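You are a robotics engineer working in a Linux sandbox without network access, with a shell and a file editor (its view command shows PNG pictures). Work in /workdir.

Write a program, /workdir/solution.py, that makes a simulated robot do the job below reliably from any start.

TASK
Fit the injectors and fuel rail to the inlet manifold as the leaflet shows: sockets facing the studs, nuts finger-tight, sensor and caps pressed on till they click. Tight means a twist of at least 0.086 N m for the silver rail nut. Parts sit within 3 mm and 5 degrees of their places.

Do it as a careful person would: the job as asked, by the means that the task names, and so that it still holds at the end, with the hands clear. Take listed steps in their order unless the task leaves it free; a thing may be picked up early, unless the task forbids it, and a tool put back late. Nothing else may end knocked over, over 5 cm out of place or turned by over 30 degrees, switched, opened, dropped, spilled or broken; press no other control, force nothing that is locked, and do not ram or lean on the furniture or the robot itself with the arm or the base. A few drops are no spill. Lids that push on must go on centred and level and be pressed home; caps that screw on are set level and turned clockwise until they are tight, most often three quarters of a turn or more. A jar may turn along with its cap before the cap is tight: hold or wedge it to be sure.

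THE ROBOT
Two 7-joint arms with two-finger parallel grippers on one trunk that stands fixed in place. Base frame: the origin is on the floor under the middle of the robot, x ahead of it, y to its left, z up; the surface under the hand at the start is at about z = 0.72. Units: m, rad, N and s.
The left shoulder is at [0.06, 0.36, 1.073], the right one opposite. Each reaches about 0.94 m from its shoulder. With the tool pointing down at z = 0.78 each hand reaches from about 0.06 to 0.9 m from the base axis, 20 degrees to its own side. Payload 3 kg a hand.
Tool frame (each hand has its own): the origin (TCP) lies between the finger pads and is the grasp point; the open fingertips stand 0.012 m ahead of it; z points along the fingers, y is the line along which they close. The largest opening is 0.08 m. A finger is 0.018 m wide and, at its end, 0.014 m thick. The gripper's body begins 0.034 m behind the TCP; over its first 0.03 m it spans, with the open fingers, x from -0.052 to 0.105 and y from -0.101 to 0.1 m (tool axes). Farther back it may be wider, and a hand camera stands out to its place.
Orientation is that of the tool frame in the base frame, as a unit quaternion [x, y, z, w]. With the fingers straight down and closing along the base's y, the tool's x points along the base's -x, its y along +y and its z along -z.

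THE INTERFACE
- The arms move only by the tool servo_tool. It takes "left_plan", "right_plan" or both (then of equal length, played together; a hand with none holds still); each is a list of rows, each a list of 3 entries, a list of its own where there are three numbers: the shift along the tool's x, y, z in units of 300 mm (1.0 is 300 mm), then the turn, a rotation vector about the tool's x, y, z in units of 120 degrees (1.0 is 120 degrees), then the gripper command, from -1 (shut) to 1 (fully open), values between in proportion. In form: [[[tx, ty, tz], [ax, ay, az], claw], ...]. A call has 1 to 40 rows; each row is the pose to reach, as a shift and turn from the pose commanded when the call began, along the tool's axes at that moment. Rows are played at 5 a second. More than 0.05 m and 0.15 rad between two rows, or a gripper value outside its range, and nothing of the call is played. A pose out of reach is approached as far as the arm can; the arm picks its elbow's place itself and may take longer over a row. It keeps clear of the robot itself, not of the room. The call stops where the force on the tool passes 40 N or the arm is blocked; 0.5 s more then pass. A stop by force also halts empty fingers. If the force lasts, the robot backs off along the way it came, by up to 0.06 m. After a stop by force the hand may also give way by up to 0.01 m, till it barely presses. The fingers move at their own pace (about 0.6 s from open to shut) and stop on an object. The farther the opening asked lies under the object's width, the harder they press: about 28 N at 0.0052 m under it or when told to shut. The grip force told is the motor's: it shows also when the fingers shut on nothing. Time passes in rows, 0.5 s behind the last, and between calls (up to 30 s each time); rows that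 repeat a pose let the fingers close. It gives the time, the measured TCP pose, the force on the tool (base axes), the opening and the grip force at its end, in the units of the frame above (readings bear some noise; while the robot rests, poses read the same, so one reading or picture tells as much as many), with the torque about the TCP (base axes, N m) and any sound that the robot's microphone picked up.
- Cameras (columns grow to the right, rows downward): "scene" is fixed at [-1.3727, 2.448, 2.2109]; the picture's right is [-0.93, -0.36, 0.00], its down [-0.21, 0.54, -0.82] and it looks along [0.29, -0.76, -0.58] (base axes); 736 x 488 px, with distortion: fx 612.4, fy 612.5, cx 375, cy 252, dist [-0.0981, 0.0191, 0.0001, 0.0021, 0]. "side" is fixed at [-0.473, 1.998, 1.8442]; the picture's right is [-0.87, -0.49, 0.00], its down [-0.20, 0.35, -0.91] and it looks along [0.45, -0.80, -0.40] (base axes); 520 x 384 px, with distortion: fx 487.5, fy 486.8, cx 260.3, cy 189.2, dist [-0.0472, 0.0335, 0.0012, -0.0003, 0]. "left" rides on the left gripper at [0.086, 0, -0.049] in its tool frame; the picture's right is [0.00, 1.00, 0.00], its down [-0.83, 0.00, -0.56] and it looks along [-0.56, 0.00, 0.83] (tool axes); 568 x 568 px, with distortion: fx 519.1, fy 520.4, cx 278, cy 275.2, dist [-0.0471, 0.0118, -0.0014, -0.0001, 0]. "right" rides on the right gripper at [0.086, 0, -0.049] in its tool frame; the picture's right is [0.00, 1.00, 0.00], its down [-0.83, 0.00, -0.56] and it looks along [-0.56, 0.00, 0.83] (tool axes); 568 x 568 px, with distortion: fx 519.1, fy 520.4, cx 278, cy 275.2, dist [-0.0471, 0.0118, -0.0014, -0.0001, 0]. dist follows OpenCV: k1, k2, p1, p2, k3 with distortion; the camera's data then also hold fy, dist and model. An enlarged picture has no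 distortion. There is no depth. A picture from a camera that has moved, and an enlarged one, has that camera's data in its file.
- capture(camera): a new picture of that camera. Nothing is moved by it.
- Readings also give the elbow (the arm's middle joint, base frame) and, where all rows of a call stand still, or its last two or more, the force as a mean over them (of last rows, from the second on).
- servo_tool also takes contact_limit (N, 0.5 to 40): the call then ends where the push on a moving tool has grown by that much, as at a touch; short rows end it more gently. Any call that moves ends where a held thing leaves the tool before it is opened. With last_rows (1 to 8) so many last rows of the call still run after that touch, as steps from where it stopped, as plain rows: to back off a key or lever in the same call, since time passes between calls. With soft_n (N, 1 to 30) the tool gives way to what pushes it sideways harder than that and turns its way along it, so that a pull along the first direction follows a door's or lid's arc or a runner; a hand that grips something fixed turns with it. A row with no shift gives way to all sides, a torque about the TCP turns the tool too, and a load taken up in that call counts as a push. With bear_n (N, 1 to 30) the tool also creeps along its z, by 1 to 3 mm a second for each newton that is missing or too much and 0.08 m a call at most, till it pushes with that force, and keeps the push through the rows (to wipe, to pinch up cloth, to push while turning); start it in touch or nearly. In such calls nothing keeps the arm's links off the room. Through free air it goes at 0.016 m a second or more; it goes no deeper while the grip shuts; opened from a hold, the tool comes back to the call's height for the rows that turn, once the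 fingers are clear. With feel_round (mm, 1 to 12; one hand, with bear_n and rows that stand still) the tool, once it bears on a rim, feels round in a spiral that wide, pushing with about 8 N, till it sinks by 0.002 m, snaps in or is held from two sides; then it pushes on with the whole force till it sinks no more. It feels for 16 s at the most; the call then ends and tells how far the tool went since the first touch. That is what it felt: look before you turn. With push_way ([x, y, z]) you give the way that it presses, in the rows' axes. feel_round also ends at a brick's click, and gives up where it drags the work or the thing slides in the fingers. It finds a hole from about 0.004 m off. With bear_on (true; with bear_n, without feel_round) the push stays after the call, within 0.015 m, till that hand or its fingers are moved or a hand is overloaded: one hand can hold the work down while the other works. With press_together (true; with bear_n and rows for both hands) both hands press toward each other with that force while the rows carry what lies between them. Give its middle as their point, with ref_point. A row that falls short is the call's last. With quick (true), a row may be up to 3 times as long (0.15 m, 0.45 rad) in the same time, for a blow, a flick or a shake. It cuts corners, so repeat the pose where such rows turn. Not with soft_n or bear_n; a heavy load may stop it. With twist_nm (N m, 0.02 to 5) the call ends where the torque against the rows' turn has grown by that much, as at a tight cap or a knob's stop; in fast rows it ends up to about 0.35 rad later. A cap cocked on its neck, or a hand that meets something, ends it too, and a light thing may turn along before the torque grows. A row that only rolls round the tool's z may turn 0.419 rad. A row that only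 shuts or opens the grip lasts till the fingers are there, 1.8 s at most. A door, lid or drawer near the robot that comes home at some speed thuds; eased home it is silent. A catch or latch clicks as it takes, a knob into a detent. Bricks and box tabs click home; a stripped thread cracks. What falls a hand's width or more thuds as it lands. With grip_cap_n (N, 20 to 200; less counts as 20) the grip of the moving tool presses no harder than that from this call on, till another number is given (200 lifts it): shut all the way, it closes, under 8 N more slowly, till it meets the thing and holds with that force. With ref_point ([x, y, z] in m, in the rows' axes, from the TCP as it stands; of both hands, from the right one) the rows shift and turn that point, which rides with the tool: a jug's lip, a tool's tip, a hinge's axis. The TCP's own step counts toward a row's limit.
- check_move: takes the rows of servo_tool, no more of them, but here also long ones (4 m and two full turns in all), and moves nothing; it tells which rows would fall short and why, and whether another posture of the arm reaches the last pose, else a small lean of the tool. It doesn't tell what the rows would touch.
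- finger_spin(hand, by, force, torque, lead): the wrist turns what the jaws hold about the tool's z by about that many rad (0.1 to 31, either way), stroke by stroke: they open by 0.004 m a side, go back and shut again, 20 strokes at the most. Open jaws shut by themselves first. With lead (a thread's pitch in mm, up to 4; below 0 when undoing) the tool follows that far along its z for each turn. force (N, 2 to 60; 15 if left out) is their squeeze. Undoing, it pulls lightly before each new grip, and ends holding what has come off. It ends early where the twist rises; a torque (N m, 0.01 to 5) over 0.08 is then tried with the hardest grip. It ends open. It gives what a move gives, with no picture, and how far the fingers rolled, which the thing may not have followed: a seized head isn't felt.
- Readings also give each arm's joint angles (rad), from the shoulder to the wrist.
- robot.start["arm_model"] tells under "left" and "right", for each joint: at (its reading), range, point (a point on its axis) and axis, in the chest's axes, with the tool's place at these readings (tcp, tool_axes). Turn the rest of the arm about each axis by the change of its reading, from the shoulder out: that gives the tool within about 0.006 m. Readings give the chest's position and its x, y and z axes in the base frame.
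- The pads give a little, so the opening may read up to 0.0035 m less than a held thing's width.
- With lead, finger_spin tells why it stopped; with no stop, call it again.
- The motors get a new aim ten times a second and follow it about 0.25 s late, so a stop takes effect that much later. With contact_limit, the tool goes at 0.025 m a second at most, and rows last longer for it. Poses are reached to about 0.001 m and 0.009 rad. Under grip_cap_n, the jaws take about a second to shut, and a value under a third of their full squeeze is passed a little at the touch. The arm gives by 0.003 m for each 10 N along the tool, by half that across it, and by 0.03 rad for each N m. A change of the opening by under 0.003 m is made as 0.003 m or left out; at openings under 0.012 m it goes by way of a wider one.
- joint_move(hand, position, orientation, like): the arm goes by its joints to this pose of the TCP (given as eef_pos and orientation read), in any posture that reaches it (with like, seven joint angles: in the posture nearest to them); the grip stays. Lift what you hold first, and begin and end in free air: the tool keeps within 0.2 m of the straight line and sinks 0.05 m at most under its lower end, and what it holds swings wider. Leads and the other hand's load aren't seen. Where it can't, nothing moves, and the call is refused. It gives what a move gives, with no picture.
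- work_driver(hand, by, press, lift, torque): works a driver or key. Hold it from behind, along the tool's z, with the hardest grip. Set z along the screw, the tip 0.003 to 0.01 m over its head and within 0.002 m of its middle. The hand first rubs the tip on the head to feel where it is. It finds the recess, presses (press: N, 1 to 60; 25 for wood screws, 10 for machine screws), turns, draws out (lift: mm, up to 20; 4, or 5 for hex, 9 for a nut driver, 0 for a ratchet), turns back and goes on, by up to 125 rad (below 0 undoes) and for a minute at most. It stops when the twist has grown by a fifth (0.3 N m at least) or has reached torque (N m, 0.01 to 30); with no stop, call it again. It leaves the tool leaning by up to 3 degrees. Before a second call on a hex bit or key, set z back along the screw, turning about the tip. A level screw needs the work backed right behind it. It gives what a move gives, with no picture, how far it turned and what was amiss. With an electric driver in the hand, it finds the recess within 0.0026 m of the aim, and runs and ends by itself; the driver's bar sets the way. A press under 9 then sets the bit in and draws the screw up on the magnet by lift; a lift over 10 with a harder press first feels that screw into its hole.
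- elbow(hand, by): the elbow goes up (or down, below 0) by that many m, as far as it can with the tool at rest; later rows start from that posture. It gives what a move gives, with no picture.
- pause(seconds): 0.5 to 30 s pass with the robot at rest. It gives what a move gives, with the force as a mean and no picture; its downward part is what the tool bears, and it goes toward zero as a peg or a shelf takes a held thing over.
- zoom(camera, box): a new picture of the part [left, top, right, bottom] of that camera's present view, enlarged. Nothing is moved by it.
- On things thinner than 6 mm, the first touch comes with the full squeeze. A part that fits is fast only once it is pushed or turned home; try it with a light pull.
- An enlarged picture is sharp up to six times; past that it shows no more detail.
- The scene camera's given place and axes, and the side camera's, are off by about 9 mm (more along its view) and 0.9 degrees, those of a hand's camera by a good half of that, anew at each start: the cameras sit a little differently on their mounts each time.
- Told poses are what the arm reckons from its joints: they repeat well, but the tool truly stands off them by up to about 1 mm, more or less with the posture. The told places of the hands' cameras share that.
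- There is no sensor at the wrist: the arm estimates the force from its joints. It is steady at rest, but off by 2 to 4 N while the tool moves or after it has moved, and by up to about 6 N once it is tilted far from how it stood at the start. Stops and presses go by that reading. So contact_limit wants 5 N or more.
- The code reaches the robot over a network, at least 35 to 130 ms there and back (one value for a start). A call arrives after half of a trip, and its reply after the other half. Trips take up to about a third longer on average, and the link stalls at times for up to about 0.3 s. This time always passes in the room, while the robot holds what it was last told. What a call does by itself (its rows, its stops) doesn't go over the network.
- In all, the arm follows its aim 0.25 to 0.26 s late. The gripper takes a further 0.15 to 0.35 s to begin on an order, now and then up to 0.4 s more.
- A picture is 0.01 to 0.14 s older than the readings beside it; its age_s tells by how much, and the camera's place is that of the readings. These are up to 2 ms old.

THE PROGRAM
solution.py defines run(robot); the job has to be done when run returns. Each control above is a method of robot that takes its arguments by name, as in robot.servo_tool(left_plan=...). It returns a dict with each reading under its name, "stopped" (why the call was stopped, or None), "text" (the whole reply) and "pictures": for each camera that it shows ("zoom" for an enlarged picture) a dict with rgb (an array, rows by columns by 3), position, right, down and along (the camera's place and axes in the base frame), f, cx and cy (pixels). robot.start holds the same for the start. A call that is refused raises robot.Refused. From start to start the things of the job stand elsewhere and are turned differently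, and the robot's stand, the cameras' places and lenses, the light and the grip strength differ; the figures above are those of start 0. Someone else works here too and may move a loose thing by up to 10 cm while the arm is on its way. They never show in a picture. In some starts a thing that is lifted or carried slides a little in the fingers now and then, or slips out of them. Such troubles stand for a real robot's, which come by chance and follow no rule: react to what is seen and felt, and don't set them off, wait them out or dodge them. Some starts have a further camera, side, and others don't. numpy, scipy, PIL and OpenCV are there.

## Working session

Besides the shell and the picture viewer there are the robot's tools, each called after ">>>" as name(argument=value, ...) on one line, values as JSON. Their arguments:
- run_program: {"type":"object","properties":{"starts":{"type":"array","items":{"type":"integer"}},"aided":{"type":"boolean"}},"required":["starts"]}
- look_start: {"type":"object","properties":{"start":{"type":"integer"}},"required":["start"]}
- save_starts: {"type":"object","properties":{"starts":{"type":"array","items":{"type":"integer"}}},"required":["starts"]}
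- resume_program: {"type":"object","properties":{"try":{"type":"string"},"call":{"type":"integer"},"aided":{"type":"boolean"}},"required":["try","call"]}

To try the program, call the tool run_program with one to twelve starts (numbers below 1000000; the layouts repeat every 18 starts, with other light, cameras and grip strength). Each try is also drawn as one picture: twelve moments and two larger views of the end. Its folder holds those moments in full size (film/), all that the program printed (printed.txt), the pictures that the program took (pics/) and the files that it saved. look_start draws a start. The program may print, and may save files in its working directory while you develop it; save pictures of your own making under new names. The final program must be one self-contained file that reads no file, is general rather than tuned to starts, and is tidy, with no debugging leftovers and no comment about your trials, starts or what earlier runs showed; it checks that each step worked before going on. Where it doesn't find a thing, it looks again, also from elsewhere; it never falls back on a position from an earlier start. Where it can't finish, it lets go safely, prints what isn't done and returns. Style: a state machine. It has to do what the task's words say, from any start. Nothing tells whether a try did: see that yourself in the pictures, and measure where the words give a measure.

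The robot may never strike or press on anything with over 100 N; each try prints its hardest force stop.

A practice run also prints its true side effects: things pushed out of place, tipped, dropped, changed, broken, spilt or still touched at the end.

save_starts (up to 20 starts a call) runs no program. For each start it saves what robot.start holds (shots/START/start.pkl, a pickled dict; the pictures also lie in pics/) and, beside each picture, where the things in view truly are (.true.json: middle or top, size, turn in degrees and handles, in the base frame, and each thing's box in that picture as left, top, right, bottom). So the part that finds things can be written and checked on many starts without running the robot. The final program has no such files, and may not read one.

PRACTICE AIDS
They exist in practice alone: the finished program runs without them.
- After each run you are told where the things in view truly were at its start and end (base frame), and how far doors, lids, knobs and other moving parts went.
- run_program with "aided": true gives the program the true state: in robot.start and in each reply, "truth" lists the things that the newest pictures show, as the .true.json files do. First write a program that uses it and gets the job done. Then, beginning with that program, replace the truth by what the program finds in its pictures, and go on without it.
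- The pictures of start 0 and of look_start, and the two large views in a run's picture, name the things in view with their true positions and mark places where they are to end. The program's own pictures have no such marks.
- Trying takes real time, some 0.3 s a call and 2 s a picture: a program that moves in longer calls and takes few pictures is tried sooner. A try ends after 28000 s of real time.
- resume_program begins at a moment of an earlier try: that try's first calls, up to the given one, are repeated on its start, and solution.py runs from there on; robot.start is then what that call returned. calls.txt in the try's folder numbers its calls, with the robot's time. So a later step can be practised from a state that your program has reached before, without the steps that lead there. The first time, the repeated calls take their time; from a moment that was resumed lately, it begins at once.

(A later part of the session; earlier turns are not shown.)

>>> run_program(starts=[171,172,173,174,175,176,177,178,179,180])

```text
start 171: the program ran to its end; ended at 1039 s after 370 calls; force stops 0; side effects: none; picture: runs/038_start171/film.png
truly, at the start (base frame, m): injector seal middle [0.573, 0.269, 0.726], turned 64.0 degrees; fuel injector middle [0.753, 0.318, 0.728], turned 7.0 degrees; injector seal middle [0.461, 0.008, 0.726], turned -94.0 degrees; fuel injector middle [0.66, 0.103, 0.728], turned -53.0 degrees; fuel injector middle [0.515, 0.169, 0.728], turned -149.0 degrees; rail spacer middle [0.502, -0.097, 0.735], turned -167.0 degrees; rail spacer middle [0.687, -0.246, 0.735], turned 142.0 degrees; fuel rail middle [0.678, -0.553, 0.74], turned -11.0 degrees; silver rail nut middle [0.395, -0.306, 0.725], turned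 -70.0 degrees; silver rail nut middle [0.597, -0.408, 0.725], turned -89.0 degrees; air sensor middle [0.792, 0.146, 0.731], turned -19.0 degrees; yellow vacuum cap middle [0.543, -0.279, 0.728], turned 106.0 degrees; red valve cap middle [0.57, 0.198, 0.728], turned 113.0 degrees
truly, at the end (base frame, m): injector seal middle [0.628, -0.07, 0.782], turned 56.0 degrees; fuel injector middle [0.622, -0.07, 0.804], turned -90.0 degrees; fuel injector middle [0.622, -0.148, 0.804], turned -90.0 degrees; fuel injector middle [0.621, 0.008, 0.804], turned -90.0 degrees; fuel rail middle [0.608, -0.058, 0.854], turned -90.0 degrees; silver rail nut middle [0.588, -0.031, 0.868], turned -92.0 degrees; silver rail nut middle [0.588, -0.109, 0.868], turned -46.0 degrees; air sensor middle [0.696, -0.01, 0.802], turned -90.0 degrees; yellow vacuum cap middle [0.703, -0.13, 0.801], turned 60.0 degrees; red valve cap middle [0.628, -0.157, 0.871], turned 103.0 degrees
The job is done.

start 172: the program ran to its end; ended at 1036 s after 387 calls; force stops 0; side effects: none; picture: runs/038_start172/film.png
truly, at the start (base frame, m): injector seal middle [0.711, 0.132, 0.726], turned 138.0 degrees; fuel injector middle [0.559, 0.265, 0.728], turned 174.0 degrees; injector seal middle [0.723, 0.187, 0.726], turned -75.0 degrees; fuel injector middle [0.67, 0.503, 0.728], turned -179.0 degrees; injector seal middle [0.716, 0.262, 0.726], turned -150.0 degrees; fuel injector middle [0.609, 0.183, 0.728], turned -87.0 degrees; rail spacer middle [0.515, -0.273, 0.735], turned 108.0 degrees; rail spacer middle [0.433, -0.126, 0.735], turned -142.0 degrees; fuel rail middle [0.608, -0.249, 0.74], turned -90.0 degrees; silver rail nut middle [0.768, -0.267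, 0.725], turned -43.0 degrees; silver rail nut middle [0.749, -0.211, 0.725], turned 170.0 degrees; air sensor middle [0.435, 0.115, 0.731], turned -51.0 degrees; yellow vacuum cap middle [0.452, -0.182, 0.728], turned -93.0 degrees; red valve cap middle [0.433, 0.236, 0.728], turned 162.0 degrees; leaflet middle [0.894, 0.151, 0.853], turned -81.0 degrees
truly, at the end (base frame, m): injector seal middle [0.578, 0.03, 0.782], turned 136.0 degrees; fuel injector middle [0.571, 0.03, 0.804], turned -90.0 degrees; injector seal middle [0.578, -0.048, 0.782], turned -91.0 degrees; fuel injector middle [0.571, 0.108, 0.804], turned -90.0 degrees; injector seal middle [0.578, 0.108, 0.782], turned -130.0 degrees; fuel injector middle [0.571, -0.048, 0.804], turned -90.0 degrees; rail spacer middle [0.538, 0.069, 0.843], turned 123.0 degrees; rail spacer middle [0.538, -0.009, 0.843], turned -143.0 degrees; fuel rail middle [0.558, 0.041, 0.854], turned -90.0 degrees; silver rail nut middle [0.538, 0.069, 0.868], turned -47.0 degrees; silver rail nut middle [0.538, -0.009, 0.868], turned 165.0 degrees; air sensor middle [0.646, 0.09, 0.802], turned -90.0 degrees; yellow vacuum cap middle [0.653, -0.03, 0.801], turned -121.0 degrees; red valve cap middle [0.578, -0.058, 0.871], turned 164.0 degrees
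The job is done.

start 173: the program ran to its end; ended at 1349 s after 523 calls; force stops 0; side effects: none; picture: runs/038_start173/film.png
truly, at the start (base frame, m): injector seal middle [0.538, 0.447, 0.726], turned -53.0 degrees; fuel injector middle [0.607, 0.172, 0.756], turned 32.0 degrees; injector seal middle [0.429, 0.603, 0.726], turned 34.0 degrees; fuel injector middle [0.71, 0.437, 0.728], turned -112.0 degrees; injector seal middle [0.526, 0.562, 0.726], turned -87.0 degrees; fuel injector middle [0.462, 0.317, 0.728], turned -111.0 degrees; rail spacer middle [0.473, 0.026, 0.735], turned -147.0 degrees; rail spacer middle [0.637, -0.201, 0.735], turned 86.0 degrees; fuel rail middle [0.485, -0.307, 0.74], turned -20.0 degrees; silver rail nut middle [0.485, 0.159, 0.725], turned -25.0 degrees; silver rail nut middle [0.647, -0.067, 0.725], turned 0.0 degrees; air sensor middle [0.495, 0.39, 0.731], turned -71.0 degrees; yellow vacuum cap middle [0.683, -0.174, 0.728], turned -12.0 degrees; red valve cap middle [0.694, 0.302, 0.728], turned -32.0 degrees
truly, at the end (base frame, m): injector seal middle [0.578, 0.052, 0.782], turned -129.0 degrees; fuel injector middle [0.572, 0.052, 0.804], turned -90.0 degrees; injector seal middle [0.578, 0.208, 0.782], turned 37.0 degrees; fuel injector middle [0.571, 0.208, 0.804], turned -90.0 degrees; injector seal middle [0.578, 0.13, 0.782], turned -75.0 degrees; fuel injector middle [0.571, 0.13, 0.804], turned -90.0 degrees; rail spacer middle [0.538, 0.091, 0.843], turned -141.0 degrees; fuel rail middle [0.559, 0.141, 0.854], turned -90.0 degrees; silver rail nut middle [0.538, 0.169, 0.868], turned -135.0 degrees; air sensor middle [0.646, 0.19, 0.802], turned -91.0 degrees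; red valve cap middle [0.579, 0.042, 0.871], turned 28.0 degrees
Trouble in pick: the injector has fallen back
Trouble in pick: the injector is caught
Trouble in pick: the injector is caught
Trouble in carry: stopped in row 9 (left hand): the held thing left the tool; the commanded pose is now the measured one
Trouble in carry: stopped in row 14 (left hand): the held thing left the tool; the commanded pose is now the measured one
Trouble in carry: stopped in row 17 (left hand): the held thing left the tool; the commanded pose is now the measured one
The job is done.

start 174: the program ran to its end; ended at 1089 s after 407 calls; force stops 0; side effects: none; picture: runs/038_start174/film.png
truly, at the start (base frame, m): injector seal middle [0.716, 0.496, 0.726], turned 94.0 degrees; fuel injector middle [0.668, 0.288, 0.729], turned -60.0 degrees; injector seal middle [0.751, 0.186, 0.726], turned 48.0 degrees; fuel injector middle [0.806, 0.55, 0.728], turned 175.0 degrees; injector seal middle [0.492, 0.532, 0.726], turned 145.0 degrees; fuel injector middle [0.5, 0.202, 0.728], turned -22.0 degrees; rail spacer middle [0.501, -0.231, 0.735], turned 44.0 degrees; rail spacer middle [0.459, 0.094, 0.735], turned 63.0 degrees; fuel rail middle [0.73, -0.27, 0.74], turned 91.0 degrees; silver rail nut middle [0.718, -0.049, 0.725], turned -172.0 degrees; silver rail nut middle [0.645, -0.193, 0.725], turned 109.0 degrees; air sensor middle [0.564, 0.333, 0.731], turned 151.0 degrees; yellow vacuum cap middle [0.435, 0.035, 0.728], turned 146.0 degrees; red valve cap middle [0.563, 0.388, 0.728], turned 178.0 degrees; leaflet middle [0.898, 0.035, 0.853], turned -85.0 degrees
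truly, at the end (base frame, m): injector seal middle [0.628, 0.052, 0.782], turned 13.0 degrees; fuel injector middle [0.621, 0.052, 0.804], turned -90.0 degrees; fuel injector middle [0.621, 0.208, 0.804], turned -89.0 degrees; injector seal middle [0.628, 0.13, 0.782], turned 165.0 degrees; fuel injector middle [0.621, 0.13, 0.804], turned -90.0 degrees; rail spacer middle [0.588, 0.169, 0.843], turned 55.0 degrees; rail spacer middle [0.588, 0.092, 0.843], turned 56.0 degrees; fuel rail middle [0.608, 0.142, 0.854], turned -90.0 degrees; silver rail nut middle [0.588, 0.169, 0.868], turned -129.0 degrees; silver rail nut middle [0.588, 0.091, 0.868], turned 90.0 degrees; air sensor middle [0.696, 0.19, 0.802], turned -90.0 degrees; yellow vacuum cap middle [0.703, 0.07, 0.801], turned 130.0 degrees; red valve cap middle [0.628, 0.043, 0.871], turned 171.0 degrees
The job is done.

start 175: the program ran to its end; ended at 2033 s after 850 calls; force stops 0; side effects: none; picture: runs/038_start175/film.png
truly, at the start (base frame, m): injector seal middle [0.434, 0.448, 0.726], turned 19.0 degrees; fuel injector middle [0.688, 0.6, 0.728], turned -89.0 degrees; injector seal middle [0.658, 0.354, 0.726], turned -168.0 degrees; fuel injector middle [0.48, 0.597, 0.728], turned 47.0 degrees; injector seal middle [0.386, 0.336, 0.726], turned -147.0 degrees; fuel injector middle [0.465, 0.137, 0.728], turned 62.0 degrees; rail spacer middle [0.626, -0.037, 0.735], turned 7.0 degrees; rail spacer middle [0.417, 0.062, 0.735], turned -46.0 degrees; fuel rail middle [0.743, -0.267, 0.74], turned 5.0 degrees; silver rail nut middle [0.795, -0.152, 0.725], turned 125.0 degrees; air sensor middle [0.557, 0.405, 0.731], turned 113.0 degrees; red valve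 cap middle [0.696, 0.38, 0.728], turned 14.0 degrees
truly, at the end (base frame, m): injector seal middle [0.578, 0.208, 0.782], turned 33.0 degrees; fuel injector middle [0.572, 0.208, 0.804], turned -90.0 degrees; injector seal middle [0.578, 0.052, 0.782], turned 151.0 degrees; fuel injector middle [0.572, 0.052, 0.804], turned -90.0 degrees; injector seal middle [0.578, 0.13, 0.782], turned -154.0 degrees; fuel injector middle [0.571, 0.13, 0.804], turned -90.0 degrees; fuel rail middle [0.559, 0.141, 0.854], turned -90.0 degrees; air sensor middle [0.557, 0.405, 0.731], turned 113.0 degrees; red valve cap middle [0.696, 0.38, 0.728], turned 14.0 degrees
No rail nut is to be seen
No grip reaches one rail nut
No grip reaches one rail nut
No grip reaches one rail nut
No rail nut is to be seen
No grip reaches one rail nut
No grip reaches one rail nut
No grip reaches one rail nut
No grip reaches one rail nut
Not done: 2 x rail nut, 1 x red cap, 1 x yellow cap, 1 x air sensor

start 176: the program ran to its end; ended at 1018 s after 375 calls; force stops 0; side effects: none; picture: runs/038_start176/film.png
truly, at the start (base frame, m): injector seal middle [0.449, 0.33, 0.726], turned 163.0 degrees; fuel injector middle [0.667, 0.285, 0.728], turned -84.0 degrees; injector seal middle [0.683, 0.583, 0.726], turned 42.0 degrees; fuel injector middle [0.493, 0.261, 0.728], turned 82.0 degrees; injector seal middle [0.885, 0.451, 0.726], turned -50.0 degrees; fuel injector middle [0.487, 0.095, 0.728], turned 40.0 degrees; rail spacer middle [0.634, -0.091, 0.735], turned -41.0 degrees; rail spacer middle [0.765, 0.056, 0.735], turned -114.0 degrees; fuel rail middle [0.755, -0.198, 0.74], turned 108.0 degrees; silver rail nut middle [0.521, -0.325, 0.725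], turned -66.0 degrees; silver rail nut middle [0.66, -0.329, 0.725], turned 151.0 degrees; air sensor middle [0.807, 0.552, 0.731], turned -34.0 degrees; red valve cap middle [0.459, 0.609, 0.728], turned -70.0 degrees
truly, at the end (base frame, m): injector seal middle [0.628, 0.131, 0.782], turned 149.0 degrees; fuel injector middle [0.621, 0.052, 0.804], turned -90.0 degrees; injector seal middle [0.628, 0.052, 0.782], turned -41.0 degrees; fuel injector middle [0.621, 0.208, 0.804], turned -90.0 degrees; injector seal middle [0.628, 0.209, 0.782], turned -149.0 degrees; fuel injector middle [0.621, 0.13, 0.804], turned -90.0 degrees; rail spacer middle [0.587, 0.091, 0.843], turned -32.0 degrees; rail spacer middle [0.589, 0.17, 0.843], turned -99.0 degrees; fuel rail middle [0.608, 0.141, 0.854], turned -90.0 degrees; air sensor middle [0.696, 0.19, 0.802], turned -90.0 degrees
The job is done.

start 177: the program ran to its end; ended at 1092 s after 403 calls; force stops 0; side effects: none; picture: runs/038_start177/film.png
truly, at the start (base frame, m): injector seal middle [0.703, 0.323, 0.726], turned 0.0 degrees; fuel injector middle [0.551, 0.326, 0.728], turned -66.0 degrees; injector seal middle [0.473, -0.096, 0.726], turned -70.0 degrees; fuel injector middle [0.818, 0.281, 0.728], turned -65.0 degrees; injector seal middle [0.607, 0.008, 0.726], turned -32.0 degrees; fuel injector middle [0.791, -0.089, 0.728], turned -86.0 degrees; rail spacer middle [0.516, -0.236, 0.735], turned -117.0 degrees; rail spacer middle [0.497, -0.415, 0.735], turned 129.0 degrees; fuel rail middle [0.699, -0.522, 0.74], turned -179.0 degrees; silver rail nut middle [0.582, -0.373, 0.725], turned -111.0 degrees; silver rail nut middle [0.694, -0.387, 0.725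], turned 68.0 degrees; air sensor middle [0.755, 0.165, 0.731], turned -10.0 degrees; yellow vacuum cap middle [0.64, -0.395, 0.728], turned -173.0 degrees; red valve cap middle [0.578, 0.049, 0.728], turned 167.0 degrees
truly, at the end (base frame, m): injector seal middle [0.628, -0.092, 0.782], turned 17.0 degrees; fuel injector middle [0.621, -0.092, 0.804], turned -90.0 degrees; injector seal middle [0.628, -0.248, 0.782], turned -87.0 degrees; fuel injector middle [0.622, -0.17, 0.804], turned -89.0 degrees; injector seal middle [0.628, -0.17, 0.782], turned -23.0 degrees; fuel injector middle [0.621, -0.248, 0.804], turned -90.0 degrees; rail spacer middle [0.588, -0.131, 0.843], turned -116.0 degrees; rail spacer middle [0.587, -0.209, 0.843], turned 124.0 degrees; fuel rail middle [0.608, -0.159, 0.854], turned -90.0 degrees; silver rail nut middle [0.588, -0.131, 0.868], turned -123.0 degrees; silver rail nut middle [0.588, -0.209, 0.868], turned 45.0 degrees; air sensor middle [0.696, -0.11, 0.802], turned -90.0 degrees; yellow vacuum cap middle [0.703, -0.23, 0.801], turned 123.0 degrees; red valve cap middle [0.628, -0.258, 0.871], turned 163.0 degrees
Trouble in carry: stopped in row 9 (left hand): the held thing left the tool; the commanded pose is now the measured one
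Trouble in carry: the air sensor has slipped out
The job is done.

start 178: the program ran to its end; ended at 1091 s after 430 calls; force stops 0; side effects: none; picture: runs/038_start178/film.png
truly, at the start (base frame, m): injector seal middle [0.516, 0.036, 0.726], turned -66.0 degrees; fuel injector middle [0.681, 0.604, 0.728], turned -1.0 degrees; injector seal middle [0.791, 0.428, 0.726], turned 145.0 degrees; fuel injector middle [0.553, 0.412, 0.728], turned 96.0 degrees; injector seal middle [0.584, 0.357, 0.726], turned -157.0 degrees; fuel injector middle [0.557, 0.51, 0.728], turned 59.0 degrees; rail spacer middle [0.383, 0.026, 0.735], turned 137.0 degrees; rail spacer middle [0.67, -0.359, 0.735], turned -120.0 degrees; fuel rail middle [0.719, -0.213, 0.74], turned -97.0 degrees; air sensor middle [0.754, 0.49, 0.731], turned -136.0 degrees; yellow vacuum cap middle [0.571, -0.144, 0.728], turned -74.0 degrees; red valve cap middle [0.535, 0.089, 0.728], turned 57.0 degrees
truly, at the end (base frame, m): injector seal middle [0.628, 0.002, 0.782], turned -95.0 degrees; fuel injector middle [0.621, 0.158, 0.804], turned -90.0 degrees; injector seal middle [0.628, 0.158, 0.782], turned 72.0 degrees; fuel injector middle [0.621, 0.08, 0.804], turned -90.0 degrees; injector seal middle [0.628, 0.08, 0.782], turned -165.0 degrees; fuel injector middle [0.621, 0.002, 0.804], turned -90.0 degrees; rail spacer middle [0.588, 0.042, 0.843], turned 118.0 degrees; rail spacer middle [0.587, 0.119, 0.843], turned -105.0 degrees; fuel rail middle [0.608, 0.092, 0.854], turned -90.0 degrees; air sensor middle [0.696, 0.14, 0.802], turned -90.0 degrees; yellow vacuum cap middle [0.703, 0.02, 0.801], turned -76.0 degrees; red valve cap middle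 [0.628, -0.007, 0.871], turned 60.0 degrees
Trouble in pick: the grip on the seal is wrong
The injector is not home yet
Trouble in carry: stopped in row 6 (right hand): the held thing left the tool; the commanded pose is now the measured one
Trouble in carry: there is no free way
The job is done.

start 179: the program ran to its end; ended at 1169 s after 408 calls; force stops 0; side effects: none; picture: runs/038_start179/film.png
truly, at the start (base frame, m): injector seal middle [0.745, 0.308, 0.726], turned -35.0 degrees; fuel injector middle [0.746, 0.411, 0.728], turned -33.0 degrees; injector seal middle [0.525, 0.375, 0.726], turned 175.0 degrees; fuel injector middle [0.574, 0.012, 0.734], turned 98.0 degrees; injector seal middle [0.323, 0.236, 0.726], turned -167.0 degrees; fuel injector middle [0.7, 0.118, 0.728], turned 65.0 degrees; rail spacer middle [0.726, -0.062, 0.735], turned 133.0 degrees; rail spacer middle [0.38, -0.038, 0.735], turned -115.0 degrees; fuel rail middle [0.616, -0.315, 0.74], turned -101.0 degrees; silver rail nut middle [0.756, -0.113, 0.725], turned 37.0 degrees; air sensor middle [0.477, 0.185, 0.731], turned -72.0 degrees; red valve cap middle [0.714, 0.191, 0.728], turned -118.0 degrees; leaflet middle [0.908, -0.087, 0.853], turned -90.0 degrees
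truly, at the end (base frame, m): injector seal middle [0.578, -0.097, 0.782], turned -108.0 degrees; fuel injector middle [0.571, 0.058, 0.804], turned -91.0 degrees; fuel injector middle [0.571, -0.02, 0.804], turned -90.0 degrees; fuel injector middle [0.571, -0.098, 0.804], turned -90.0 degrees; rail spacer middle [0.539, 0.019, 0.843], turned 146.0 degrees; fuel rail middle [0.558, -0.008, 0.854], turned -90.0 degrees; air sensor middle [0.646, 0.04, 0.802], turned -90.0 degrees; red valve cap middle [0.577, -0.108, 0.871], turned -131.0 degrees
The job is done.

start 180: the program ran to its end; ended at 1149 s after 445 calls; force stops 0; side effects: none; picture: runs/038_start180/film.png
truly, at the start (base frame, m): fuel injector middle [0.542, 0.215, 0.728], turned -161.0 degrees; fuel injector middle [0.663, 0.281, 0.728], turned 92.0 degrees; fuel injector middle [0.474, 0.226, 0.728], turned 131.0 degrees; rail spacer middle [0.522, -0.167, 0.735], turned 5.0 degrees; fuel rail middle [0.627, -0.32, 0.74], turned -6.0 degrees; silver rail nut middle [0.601, -0.237, 0.725], turned -116.0 degrees; silver rail nut middle [0.809, -0.075, 0.725], turned 62.0 degrees; air sensor middle [0.768, 0.495, 0.731], turned 157.0 degrees; yellow vacuum cap middle [0.651, -0.14, 0.728], turned -18.0 degrees; red valve cap middle [0.782, 0.242, 0.728], turned -90.0 degrees; leaflet middle [0.935, 0.247, 0.853], turned -86.0 degrees
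truly, at the end (base frame, m): fuel injector middle [0.621, 0.13, 0.804], turned -90.0 degrees; fuel injector middle [0.621, 0.209, 0.804], turned -90.0 degrees; fuel rail middle [0.608, 0.141, 0.854], turned -90.0 degrees; air sensor middle [0.696, 0.19, 0.802], turned -89.0 degrees; red valve cap middle [0.627, 0.042, 0.871], turned -99.0 degrees
Trouble in pick: the seal has fallen back
Trouble in pick: the grip on the injector is wrong
The job is done.
```

```bash
cd /workdir && ./py dev/endpics.py 038; cat dev/endpics.py; ls runs/038_start175 runs/038_start175/film; ls runs/038_start175/pics | wc -l; cat runs/038_start175/printed.txt
```

```text
import sys,glob,cv2,numpy as np,pickle,os
# the last review's pictures of some runs (two nuts, two caps, sensor): two runs a row
rows=[]
ds=sorted(d for a in sys.argv[1:] for d in glob.glob(f'/workdir/runs/{a}*'))
for d in ds:
    fs=sorted(glob.glob(f'{d}/pics/*.png'),key=lambda f:int(f.split('/')[-1].split('_')[0]))[-6:]
    ims=[cv2.resize(cv2.imread(f),(110,110),interpolation=cv2.INTER_AREA) for f in fs]
    cv2.putText(ims[0],d.split('start')[1],(3,16),0,.55,(0,255,255),2)
    rows.append(np.hstack(ims))
rows+=[rows[0]*0]*(len(rows)%2)
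cv2.imwrite('/tmp/m.png',np.vstack([np.hstack(rows[k:k+2]) for k in range(0,len(rows),2)]))
runs/038_start175:
calls.txt
film
film.png
pics
printed.txt
solution.py

runs/038_start175/film:
00_0s.png
01_54s.png
02_124s.png
03_202s.png
04_320s.png
05_449s.png
06_702s.png
07_923s.png
08_1138s.png
09_1423s.png
10_1664s.png
11_2033s.png
668
No rail nut is to be seen
No grip reaches one rail nut
No grip reaches one rail nut
No grip reaches one rail nut
No rail nut is to be seen
No grip reaches one rail nut
No grip reaches one rail nut
No grip reaches one rail nut
No grip reaches one rail nut
Not done: 2 x rail nut, 1 x red cap, 1 x yellow cap, 1 x air sensor
```

View /workdir/runs/038_start175/film.png

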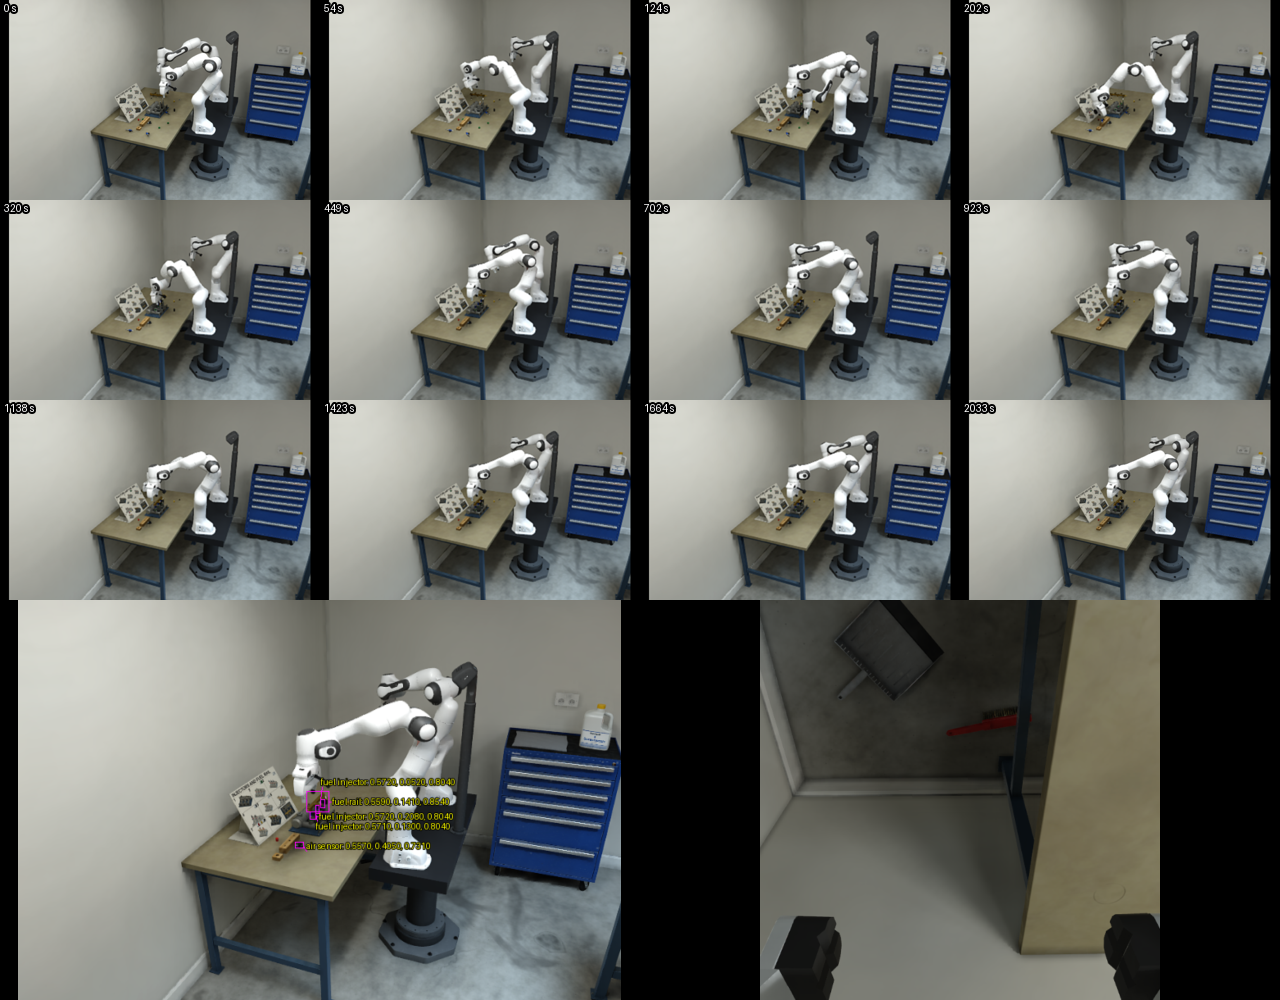

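```bash
cd /workdir && cat dev/pics.py; ls runs/038_start175/pics | grep png | tr '\n' ' ' | cut -c1-3000; echo; sed -n '/^class Part/,/^class Chain/p' solution.py
```

```text
from lib import *
def loadrun(r):
    L=pickle.load(open(glob.glob(f'/workdir/runs/{r}/log.pkl')[0],'rb')); cams={}; V=[]
    for P in L:
        c=cams.setdefault(P['arm'],Camera(P['mount'])); c.mount=P['mount']
        v=View(P['picture'],c,P['tool'],P['opening']); v.truth=P['truth']; v.tag=P['tag']; v.arm=P['arm']; v.n=P['n']; v.opening=P['opening']; V.append(v)
    return V
if __name__=='__main__':
    V=loadrun(sys.argv[1]); idx=eval(sys.argv[2]); size=int(sys.argv[4]); ims=[]
    for i in idx:
        im=cv2.resize(V[i].rgb.astype(np.uint8),(size,size),interpolation=cv2.INTER_AREA); cv2.putText(im,f'{i} {V[i].tag}'[:28],(3,14),0,0.45,(255,255,0),1); ims.append(im)
    c=int(sys.argv[3]); ims+=[ims[0]*0]*(-len(ims)%c)
    cv2.imwrite('/tmp/m.png',np.vstack([np.hstack(ims[k:k+c]) for k in range(0,len(ims),c)])[...,::-1])
000_left.png 000_right.png 000_scene.png 000_side.png 004_zoom.png 006_zoom.png 008_zoom.png 011_zoom.png 014_zoom.png 017_zoom.png 019_zoom.png 022_zoom.png 027_zoom.png 029_zoom.png 032_zoom.png 034_zoom.png 038_zoom.png 041_zoom.png 043_zoom.png 046_zoom.png 049_zoom.png 058_zoom.png 065_zoom.png 069_zoom.png 077_zoom.png 084_zoom.png 088_zoom.png 096_zoom.png 103_zoom.png 106_zoom.png 114_zoom.png 122_zoom.png 130_zoom.png 136_zoom.png 138_zoom.png 141_zoom.png 143_zoom.png 146_zoom.png 153_zoom.png 160_zoom.png 170_zoom.png 177_zoom.png 185_zoom.png 192_zoom.png 194_zoom.png 202_zoom.png 209_zoom.png 217_zoom.png 223_zoom.png 225_zoom.png 233_zoom.png 239_zoom.png 242_zoom.png 249_zoom.png 255_zoom.png 258_zoom.png 259_zoom.png 260_zoom.png 261_zoom.png 262_zoom.png 263_zoom.png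 265_zoom.png 266_zoom.png 267_zoom.png 268_zoom.png 269_zoom.png 270_zoom.png 272_zoom.png 274_zoom.png 276_zoom.png 278_zoom.png 282_zoom.png 284_zoom.png 286_zoom.png 288_zoom.png 292_zoom.png 294_zoom.png 296_zoom.png 298_zoom.png 301_zoom.png 303_zoom.png 306_zoom.png 314_zoom.png 320_zoom.png 323_zoom.png 327_zoom.png 329_zoom.png 332_zoom.png 334_zoom.png 336_zoom.png 338_zoom.png 340_zoom.png 342_zoom.png 345_zoom.png 347_zoom.png 350_zoom.png 352_zoom.png 355_zoom.png 357_zoom.png 359_zoom.png 362_zoom.png 364_zoom.png 366_zoom.png 368_zoom.png 371_zoom.png 373_zoom.png 375_zoom.png 378_zoom.png 380_zoom.png 382_zoom.png 384_zoom.png 387_zoom.png 389_zoom.png 391_zoom.png 393_zoom.png 396_zoom.png 399_zoom.png 401_zoom.png 403_zoom.png 406_zoom.png 410_zoom.png 412_zoom.png 415_zoom.png 417_zoom.png 419_zoom.png 421_zoom.png 424_zoom.png 426_zoom.png 428_zoom.png 431_zoom.png 433_zoom.png 435_zoom.png 437_zoom.png 440_zoom.png 442_zoom.png 444_zoom.png 446_zoom.png 449_zoom.png 451_zoom.png 454_zoom.png 456_zoom.png 459_zoom.png 463_zoom.png 465_zoom.png 467_zoom.png 469_zoom.png 472_zoom.png 474_zoom.png 477_zoom.png 479_zoom.png 481_zoom.png 484_zoom.png 486_zoom.png 488_zoom.png 490_zoom.png 493_zoom.png 496_zoom.png 498_zoom.png 500_zoom.png 503_zoom.png 507_zoom.png 509_zoom.png 511_zoom.png 513_zoom.png 516_zoom.png 518_zoom.png 521_zoom.png 523_zoom.png 525_zoom.png 527_zoom.png 529_zoom.png 531_zoom.png 533_zoom.png 535_zoom.png 539_zoom.png 541_zoom.png 543_zoom.png 545_zoom.png 548_zoom.png 550_zoom.png 552_zoom.png 554_zoom.png 557_zoom.png 562_zoom.png 564_zoom.png 566_zoom.png 568_zoom.png 570_zoom.png 572_zoom.png 575_zoom.png 577_zoom.png 579_zoom.png 581_zoom.png 584_zoom.png 586_zoom.png 588_zoom.png 590_zoom.png 593_zoom.png 595_zoom.png 597_zoom.png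 599_zoom.png 602_zoom.png 604_zoom.png 606_zoom.png 608_zoom.png 612_zoom.png 616_zoom.png 618_zoom.png 620_zoom.png 622_zoom.png 624_zoom.png 626_zoom.png 629_zoom.png 631_zoom.png 633_zoom.png 635_zoom.png 637_zoom.png 640_zoom.png 642_zoom.png 645_zoom.png 647_zoom.png 649_zoom.png 651_zoom.png 654_zoom.png 656_zoom.png 658_zoom.png 660_zoom.png 663_zoom.png 667_zoom.png 670_zoom.png 672_zoom

class Part:
    kind: Kind
    pose: np.ndarray
    views: list = field(default_factory=list)
    trust: float = 1.0      # how well it fits its pictures
    merit: float = 0.0      # how much of them it explains
    sharp: float = 0.0      # the share of its edges that they show
    fitted: bool = False
    standing: bool = False  # in a hole or on a peg
    inspected: bool = False
    clicked: bool = False
    refusals: int = 0       # how often no grip was found for it
    fished: int = 0         # how often the fingers have gone down between two runners for it

    @property
    def point(self):
        return apply(self.pose, self.kind.key)

    @property
    def solids(self):
        return self.kind.shape.placed(self.pose)


def blobs(mask):
    """The middles and areas of the connected pieces of a mask."""
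    mask = cv2.morphologyEx(mask.astype(np.uint8), cv2.MORPH_OPEN, np.ones((3, 3)))
    _, _, stats, middles = cv2.connectedComponentsWithStats(mask)
    return list(zip(middles[1:], stats[1:, cv2.CC_STAT_AREA]))


def pixels_of(mask, step=4):
    return np.argwhere(mask[::step, ::step])[:, ::-1] * float(step)


def is_reversed(cap, T, views):
    """Whether the end of a cap that faces a camera has a hole where it should be plain, or the other way round."""
    facings = [unit(view.eye - apply(T, cap.key)) @ T[:3, 2] for view in views]
    facing, view = max(zip(facings, views), key=lambda entry: abs(entry[0]))
    end = spread_out(spins(12), np.outer((1, 2.5, 4, 5), EX) * MM) + 2 * cap.key * (facing > 0)
    brightness = cv2.remap(view.tones[..., 2], view.project(apply(T, end))[0].astype(np.float32), None, cv2.INTER_LINEAR)
    return abs(facing) > 0.45 and (brightness.std() < 0.2) != (facing > 0)


class Bench:
    """The bench top with the manifold, its holders, the leaflet and the parts."""

    def __init__(self):
        self.height = BENCH_HEIGHT
        self.outline = self.manifold = self.leaflet = None
        self.parts = []
        self.refuted = []       # parts that a closer look has not borne out

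    @property
    def fixture(self):
        if self.manifold is None:
            return []
        return [solid for shape in (MANIFOLD, RACK, BLOCK) for solid in shape.placed(self.manifold)]

    @property
    def card(self):
        return [] if self.leaflet is None else LEAFLET.placed(self.leaflet)

    def solids(self, without=None):
        return self.fixture + self.card + [solid for part in self.parts if part is not without for solid in part.solids]

    def counted(self, kind):
        """The parts of a kind but for those that no grip reaches, which may not be real."""
        return [part for part in self.parts if part.kind is kind and part.refusals < 3]

    def loose(self, kind):
        return [part for part in self.counted(kind) if not part.fitted]

    def missing(self, kind):
        return kind.count - len(self.counted(kind))

    def ground(self, view, pixels):
        rays = view.rays(pixels)
        return view.eye + rays * ((self.height - view.eye[2]) / np.minimum(rays[..., 2:], -1e-3))

    def inset(self, points):
        """How far points lie inside the edge of the bench top."""
        sides = unit(np.roll(self.outline, -1, 0) - self.outline)
        to = points[..., None, :2] - self.outline
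        return (sides[:, 0] * to[..., 1] - sides[:, 1] * to[..., 0]).min(-1)

    def hazard(self, points):
        """How badly a part would fare that fell from points: between the runners, behind the plenum or off the bench."""
        height, local = np.maximum(points[:, 2] - self.height, 0), apply(inverse(self.manifold), points)[:, :2]

        def nearness(outside, scatter):
            return 1 / (1 + np.exp(np.clip(outside / scatter, -20, 20)))
        pits = nearness((np.abs(local - (0.009, 0)) - (0.066, 0.078)).max(1), 0.003 + 0.05 * height)
        behind = nearness(np.maximum(0.075 - local[:, 0], np.abs(local[:, 1]) - 0.3), 0.01 + 0.1 * height)
        edge = nearness(self.inset(points) - 0.04, 0.01 + 0.15 * height)
        return 0.02 + 0.15 * height + pits + 0.3 * behind + edge

    def top_mask(self, view):
        """The pixels whose rays end well within the bench top."""
        points = self.ground(view, np.stack(np.meshgrid(*(np.arange(0, n, 8.0) + 4 for n in view.size)), -1))
        return cv2.resize((self.inset(points) >= 0.02).astype(np.uint8), tuple(view.size), interpolation=cv2.INTER_NEAREST) > 0

    def find_outline(self, views):
        """The bench top is the least rectangle round all that has its colour."""
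        points = []
        for view in views:
            plain = (np.abs(view.tones[..., :2]) < 0.05).all(-1).astype(np.uint8)
            plain = cv2.morphologyEx(cv2.medianBlur(plain, 5), cv2.MORPH_OPEN, np.ones((31, 31)))
            points.append(self.ground(view, pixels_of(plain))[:, :2])
        points = np.vstack(points)
        corners = cv2.boxPoints(cv2.minAreaRect(points[norm(points) < 1.6].astype(np.float32)))
        self.outline = cv2.convexHull(corners)[:, 0].astype(float)

    def find_large(self, shape, colour, views, known, depths, headings):
        """Place a large thing on the bench where most of its colour is seen, starting from some depths and headings."""
        masks = [self.top_mask(view) & ~silhouette(view, known + view.fingers, 8) for view in views]
        seen = [self.ground(view, pixels_of(cv2.medianBlur(((likeness(view.tones, colour) > 0) & mask).astype(np.uint8), 15)))
                for view, mask in zip(views, masks)]
        points = np.vstack(seen)
        if len(points) < 300:
            return None
        middle = np.median(max((points[norm(points - point) < shape.radius] for point in points[::20]), key=len), 0)
        best = np.argsort([-(norm(some - middle) < shape.radius).sum() for some in seen])[:3]
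        patches = [Patch(views[k], shape, middle, 0.08, mask=masks[k]) for k in best]

        def score(T):
            return sum(patch.score(T) for patch in patches)
        offsets = list(itertools.product(depths, np.arange(-0.06, 0.07, 0.03)))
        poses = [max((pose(turn(by * DEG * EZ), middle) @ shift(-x, y) for x, y in offsets), key=score) for by in headings]
        _, T = max((climb(patches, T, shape.middle, LEVEL, 32 * MM, 1 * MM) for T in poses), key=lambda found: found[0])
        return T if quality(patches, T) > 0.45 else None

    def patches(self, kind, point, views, part=None, slack=8 * MM):
        known = self.solids(part)
        ahead = [(view, point + unit(view.eye - point) * 12 * MM) for view in views]
        near = sorted((view for view, front in ahead if view.shows(front, known)), key=lambda view: norm(view.eye - point))
        slack += norm(kind.key - kind.shape.middle)
        return [Patch(view, kind.shape, point, slack, known) for view in near[:3]]

    def in_sight(self, part, camera):
        eye = camera[:3, 3]
        return not hidden(self.solids(part), eye, (part.point + unit(eye - part.point) * 12 * MM)[None])[0]

    def leans(self, kind, T):
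        """Whether a part may rest on the manifold or a holder and not just on the bench."""
        return distance(self.fixture, apply(T, kind.shape.skin)).min() < 1.5 * MM

    def explain(self, kind, view, pixel, views):
        """The part of a kind that best explains a blob."""
        options = []
        for point in self.seeds(kind, view, pixel, views):
            patches = self.patches(kind, point, views)
            raised = point[2] > self.height + 20 * MM or distance(self.fixture, point) < 12 * MM
            found = []
            for rest in kind.rests if patches else ():
                height = apply(rest, kind.key)[2]
                x, y, z = (point if raised else view.on_level(pixel, self.height + height)) - height * EZ
                upright = kind.symmetry > 1 and abs(rest[2, 2]) > 0.99
                poses = [shift(x, y, z) @ spin @ rest for spin in spins(1 if upright else 18)]
                if raised and not upright:
                    poses += [T @ shift(*kind.key) @ turn(tip * np.cross(rest[2, :3], EZ)) @ shift(*-kind.key)
                              for T in poses for tip in (-0.6, 0.6)]
                poses.sort(key=lambda T: -sum(patch.score(T) for patch in patches))
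                found += [climb(patches, T, kind.key, FREE if raised else LEVEL, kind.shape.radius / 5, 0.4 * MM)
                          for T in poses[:2]]
            found.sort(key=lambda entry: -entry[0])
            options += [self.judge(kind, T, patches, raised) for score, T in found[:4] if score > max(0.8 * found[0][0], 0)]
        return max((part for part in options if not self.is_decoy(part)), key=lambda part: part.merit, default=None)

    def judge(self, kind, T, patches, raised, part=None):
        """Fit a part's edges, and weigh how well it then explains the pictures."""
        views, blockers = [patch.view for patch in patches], self.solids(part)
        free = raised or self.leans(kind, T)
        spread = (2, 2, 3, 6, 6, 6) if free else (2, 2, 0.3, 0, 0, 6)
        if not free and kind is NUT:
            spread = (2, 2, 0.3, 0, 0, 30) if abs(T[2, 2]) > 0.9 else (2, 2, 1, 10, 10, 10)
        T, found = fit_edges(kind.shape, T, views, spread, 1.5 * MM, blockers=blockers)
        shown = max(patch.best_score(T)[1] for patch in patches)
        spill = np.mean([patch.spill(T, kind.colour) for patch in patches])
        trust = (quality(patches, T) - spill) * min(1.0, shown / 0.6) * min(1.0, found / 0.5) ** 2
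        area = sum(patch.score(T) for patch in patches) / sum(patch.weight * patch.best_score(T)[1] + 1e-6 for patch in patches)
        usual = any(angle(T[2, :3], up) < 12 * DEG for up in kind.ups[:kind.usual])
        merit = max(area, 0) * (found + 0.3) * (1 - spill) * (1.12 if usual else 1) * (0.95 if raised else 1)
        return Part(kind, T, views, trust, merit, found)

    def refit(self, part, views):
        """The part as new views show it, together with its old ones; None if they show that it isn't there."""
        kind = part.kind
        fresh = self.patches(kind, part.point, views, part)
        if not fresh:
            return part
        raised = part.standing or part.fitted or self.leans(kind, part.pose)
        patches = self.patches(kind, part.point, views + part.views, part) if raised else fresh
        starts = part.pose, climb(patches, part.pose, kind.key, FREE if raised else LEVEL, 2 * MM)[1]
        seen = max((self.judge(kind, T, patches, raised, part) for T in starts), key=lambda seen: seen.sharp)
        if not raised and (kind.symmetry > 1 or seen.sharp < 0.4):
            rivals = (self.judge(kind, T, fresh, False, part) for T in self.rivals(part, fresh))
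            rival = max(rivals, key=lambda rival: rival.sharp)
            seen = rival if rival.sharp > seen.sharp + 0.04 else seen
        if raised and len(views) > 1 and seen.sharp < 0.5:
            point = self.focus(part, views)
            if there := self.patches(kind, point, views, part):
                rival = self.tumbled(part, point, self.patches(kind, point, views + part.views, part))
                if rival.sharp > seen.sharp + 0.04 and rival.trust > 0.1 and not self.is_decoy(rival):
                    seen, fresh = rival, there
        if kind in CAPS and is_reversed(kind, seen.pose, [patch.view for patch in fresh]):
            seen.pose = kind.reversed(seen.pose)
        faintest, palest = (0.25, -0.3) if kind is NUT else (0.3, -0.05)        # a nut mirrors the bench
        return seen if seen.sharp > faintest and quality(fresh, seen.pose) > palest else None

    def rivals(self, part, patches):
        """For each way to rest on the bench, the poses near a part whose edges the pictures bear out best."""
        kind, views, known = part.kind, [patch.view for patch in patches], self.solids(part)
        steps = np.arange(-16, 16, 1.2) * MM
        shifts = np.array(list(itertools.product(steps, steps, [0])))
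        for rest in kind.rests:
            upright = kind.symmetry > 1 and abs(rest[2, 2]) > 0.99
            turns = spins(ROUND // kind.symmetry, 2 * math.pi / kind.symmetry) if upright else spins(ROUND)
            yield from match_edges(kind.shape, shift(*part.point[:2], self.height) @ turns @ rest, shifts, views, known)[:2]

    def focus(self, part, views):
        """The place near a part where all views show its colour."""
        points = part.point + lattice(24 * MM, 3 * MM)
        buried = (distance(self.fixture, points) < 3 * MM) | (points[:, 2] < self.height + 3 * MM)
        votes = -norm(points - part.point) - 9 * buried
        for view in views:
            pixels, depth = view.project(points)
            fit = cv2.GaussianBlur(likeness(view.tones, part.kind.colour), (0, 0), 4 * MM * view.f / depth.mean())
            votes += (cv2.remap(fit, pixels[None].astype(np.float32), None, cv2.INTER_LINEAR)[0] + 1) * view.frames(points)
        return points[votes.argmax()]

    def tumbled(self, part, point, patches):
        """The part as it fits best round a point, in any attitude."""
        kind, views, rolls = part.kind, [patch.view for patch in patches], 1 if part.kind.symmetry > 1 else 8
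        poses = [shift(*point) @ heading @ turn(tilt * DEG * EY) @ roll @ shift(*-kind.key)
                 for tilt in range(0, 181, 30) for heading in spins(12 if tilt % 180 else 1) for roll in spins(rolls)]
        poses.sort(key=lambda T: -sum(patch.score(T) for patch in patches))
        starts, found = [climb(patches, T, kind.key, FREE, 3 * MM, 0.4 * MM)[1] for T in poses[:8]], []
        for _ in range(3):
            found += [self.judge(kind, T, patches, True, part) for T in starts]
            best = max(found, key=lambda seen: seen.sharp)
            rolled = best.pose @ spins(3 * rolls)
            starts = match_edges(kind.shape, rolled, lattice(3 * MM, 0.75 * MM), views, self.solids(part))[:3]
        return best

    def in_hand(self, part, view, width):
        """The pose of a held part, which may have slid, swung or been squashed between the pads, and whether it is sure."""
        kind, shape, known, across = part.kind, part.kind.shape, self.solids(part), view.tool[:3, 1]
        down = unit(np.cross(across, np.cross(-EZ, across)))
        frame = pose(np.column_stack([np.cross(across, down), across, down]), view.tool[:3, 3])
        squash = min(view.opening / width, 1) if kind is SEAL else 1
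        guess = view.tool @ np.diag([1, squash, 1, 1]) @ inverse(view.tool) @ part.pose
        spread = (0.15, 0.3, 1.5, 0.3, 0.3, 0.3) if kind is SEAL else (1, 0.3, 1.5, 0.7, 4, 3 if kind is INJECTOR else 0.7)
        fits = [fit_edges(shape, guess, [view], spread, 1.5 * MM, frame, known)]
        if fits[0][1] < 0.6:
            swings, strays = (range(-20, 21, 4), np.arange(-12, 12.1, 0.5)) if shape.radius > 0.02 else ([0], [0])
            poses = [frame @ shift(z=slid * MM) @ turn(swung * DEG * EY) @ inverse(frame) @ guess
                     for slid in range(0, 22, 3) for swung in swings]
            starts = match_edges(shape, poses, np.outer(strays, frame[:3, 0]) * MM, [view], known)[:2 + len(swings) // 2]
            fits += [fit_edges(shape, T, [view], spread, 1.5 * MM, frame, known) for T in starts]
        patches = [Patch(view, shape, apply(guess, shape.middle), 20 * MM, known)]
        merits = [4 * found + quality(patches, T) - 0.3 * (k > 0) for k, (T, found) in enumerate(fits)]
        T, found = fits[np.argmax(merits)]
        return T @ inverse(guess) @ part.pose, found > (0.2 if kind is SEAL else 0.33)

    def near_seat(self, part, home, views):
        """The pose of a part that should sit at home, but may stand proud or turned; None if it isn't there."""
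        shape, known = part.kind.shape, self.solids(part)
        patches = [Patch(view, shape, apply(home, shape.middle), 15 * MM, known) for view in views]
        proud = max((climb(patches, moved(home, by * EZ), part.kind.key, (2, 3, 4, 5), 2 * MM) for by in (0, 6 * MM, 12 * MM)),
                    key=lambda found: found[0])[1]
        spread = (0.7, 0.7, 2, 2, 2, 30 if part.kind is NUT else 5)
        turns = {NUT: (0, 20, 40), INJECTOR: (0, -9, 9), SENSOR: (0, -9, 9)}.get(part.kind, (0,))
        starts = [home @ turn(by * DEG * EZ) for by in turns]
        fits = [fit_edges(shape, T, views, spread, 1.5 * MM, blockers=known) for T in (proud, *starts)]
        sunk = [apply(home, shape.middle)[2] - apply(T, shape.middle)[2] > 3 * MM for T, _ in fits]
        merits = [found + quality(patches, T) - 0.1 * (k == 0) - 0.3 * sunk[k] for k, (T, found) in enumerate(fits)]
        return fits[np.argmax(merits)][0] if max(merits) > 0.45 else None

    def drift(self, view, shape):
        """By how much a close view shows the fixture off its known place, as the arm's own errors make it."""
        blockers = [solid for part in self.parts for solid in part.solids]
        T, found = fit_edges(shape, self.manifold, [view], (0.8, 0.8, 0.6, 0, 0, 0), 1.2 * MM, blockers=blockers)
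        return (T[:3, 3] - self.manifold[:3, 3]) * (found > 0.35)

    def seeds(self, kind, view, pixel, views):
        """Where along a blob's ray a part may be: on the bench, or on the fixture if other views agree."""
        low = view.on_level(pixel, self.height + apply(kind.rests[0], kind.key)[2])
        points = low + unit(view.eye - low) * np.arange(4, 170, 2)[:, None] * MM
        room = distance(self.fixture, points)
        if room.min() < 0:
            points, room = points[np.flatnonzero(room < 0)[-1]:], room[np.flatnonzero(room < 0)[-1]:]
        if not ((room > 3 * MM) & (room < 18 * MM)).any():
            return [low]
        points = points[(room > 3 * MM) & (room < 18 * MM)]
        votes = -points[:, 2]
        for other in views:
            pixels = other.project(points)[0][:, None] + list(itertools.product((-4, 0, 4), repeat=2))
            tones = cv2.remap(other.tones, pixels.astype(np.float32), None, cv2.INTER_LINEAR)
            votes = votes + (likeness(tones, kind.colour).mean(1) + 1) * other.frames(points)
        return [low, points[votes.argmax()]]

    def scan(self, views, fresh=None):
        """Add the parts that the views, or the fresh ones among them, show and that aren't known yet."""
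        fresh = fresh or views
        tops = [self.top_mask(view) & ~silhouette(view, self.card + view.fingers, 5) for view in fresh]
        for colour in (BLUE, YELLOW, GREEN, RED, BLACK, METAL):
            kinds = [kind for kind in KINDS if kind.colour == colour and (self.missing(kind) or self.loose(kind))]
            wanted = any(self.missing(kind) for kind in kinds)
            found = []
            for view, top in zip(fresh, tops) if kinds else ():
                alike = (GREY,) if colour in (BLACK, METAL) else (colour,)
                skip = [solid for solid in self.fixture if not wanted or solid.colour in alike]
                skip += [solid for part in self.parts for solid in part.solids]
                for pixel, area in blobs((likeness(view.tones, colour) > 0) & top & ~silhouette(view, skip, 3)):
                    found.append((area * (view.project(self.ground(view, pixel))[1] / view.f / MM) ** 2, pixel, view))
            for area, pixel, view in sorted(found, key=lambda blob: -blob[0]):
                column, row = pixel.round().astype(int)
                if silhouette(view, [solid for part in self.parts for solid in part.solids], 4)[row, column]:
                    continue
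                options = [self.explain(kind, view, pixel, views) for kind in kinds
                           if 0.1 < area / (math.pi * kind.shape.radius * min(kind.shape.radius, 12 * MM) / MM ** 2) < 2]
                if options := [part for part in options if part and part.trust > 0.2]:
                    self.add(max(options, key=lambda part: part.merit), views)

    def is_decoy(self, part):
        """Whether a part is rather a shadow on the manifold, has twice been refuted there, or lies where none can."""
        x, y, _ = np.abs(apply(inverse(self.manifold), part.point) - (0.02, 0, 0))
        buried = (distance(self.fixture, apply(part.pose, part.kind.shape.skin)) < -2 * MM).mean() > 0.15
        shadow = part.kind.colour in (BLACK, METAL) and (buried or x < 0.085 and y < (0.13 if part.trust < 0.55 else 0.078))
        refuted = sum(other.kind is part.kind and norm(other.point - part.point) < 0.01
                      and angle(other.pose[2, :3], part.pose[2, :3]) < 15 * DEG for other in self.refuted)
        return shadow or refuted > 1 or distance(self.fixture, part.point) < -4.5 * MM or self.inset(part.point) < 0.012

    def forget(self, part):
        self.parts.remove(part)
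        self.refuted.append(Part(part.kind, part.pose))

    def add(self, part, views):
        """Enter a part; if there are too many of its kind, drop the one that is least sure."""
        self.parts.append(part)
        if self.missing(part.kind) < 0:
            def sureness(other):
                unseen = not any(view in other.views for view in views)
                return other.trust - (0.4 if unseen and norm(other.point - part.point) < 0.12 else 0)
            self.parts.remove(min(self.loose(part.kind), key=sureness))


# ---------------------------------------------------------------------------------------------
# Reach, room and moves
# ---------------------------------------------------------------------------------------------

DOWN = pose(np.diag([-1.0, 1.0, -1.0]))
WIDE = 0.08
GIVE = 0.5 * MM         # of the arm, for each newton
AMPLE = 0.018           # room enough for a fast move
QUARTERS = np.array([0.25, 0.5, 0.75])
LIFTS = [(0.03, 0), (0.08, 0), (0.14, 0), (0.2, 0), (0.2, 0.1), (0.32, 0.05)]       # up, and in toward the robot
BOWS = (0, 0.2, -0.2, 0.4, -0.4, 0.65, -0.65)
GATES = [(-0.12, y, 0) for y in (0, -0.04, 0.04, -0.08, 0.08)] + [(x, y, 0) for x in (-0.1, 0, 0.075) for y in (-0.16, 0.16)]


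class Trouble(Exception):
    """A step did not go as planned."""


class Chain:
```

```bash
cd /workdir && cat > dev/rawpics.py <<'E'
import sys,glob,cv2,numpy as np
d=glob.glob(f'/workdir/runs/{sys.argv[1]}')[0]
lo,hi=int(sys.argv[2]),int(sys.argv[3]); c=int(sys.argv[4]); size=int(sys.argv[5])
fs=sorted(glob.glob(f'{d}/pics/*zoom.png'),key=lambda f:int(f.split('/')[-1].split('_')[0]))
ims=[]
for f in fs:
    n=int(f.split('/')[-1].split('_')[0])
    if lo<=n<=hi:
        im=cv2.resize(cv2.imread(f),(size,size),interpolation=cv2.INTER_AREA); cv2.putText(im,str(n),(3,14),0,.5,(0,255,255),1); ims.append(im)
ims+=[ims[0]*0]*(-len(ims)%c)
cv2.imwrite('/tmp/m.png',np.vstack([np.hstack(ims[k:k+c]) for k in range(0,len(ims),c)]))
E
./py dev/rawpics.py 038_start175 0 46 4 330; sed -n 1,12p runs/038_start175/calls.txt | cut -c1-200
```

```text
1 3.7 s servo_tool
2 5.7 s servo_tool
3 5.7 s zoom
4 7.8 s servo_tool
5 7.9 s zoom
6 10.5 s servo_tool
7 10.5 s zoom
8 12.5 s servo_tool
9 12.5 s zoom
10 14.1 s servo_tool
11 17.5 s servo_tool
12 17.5 s zoom
```

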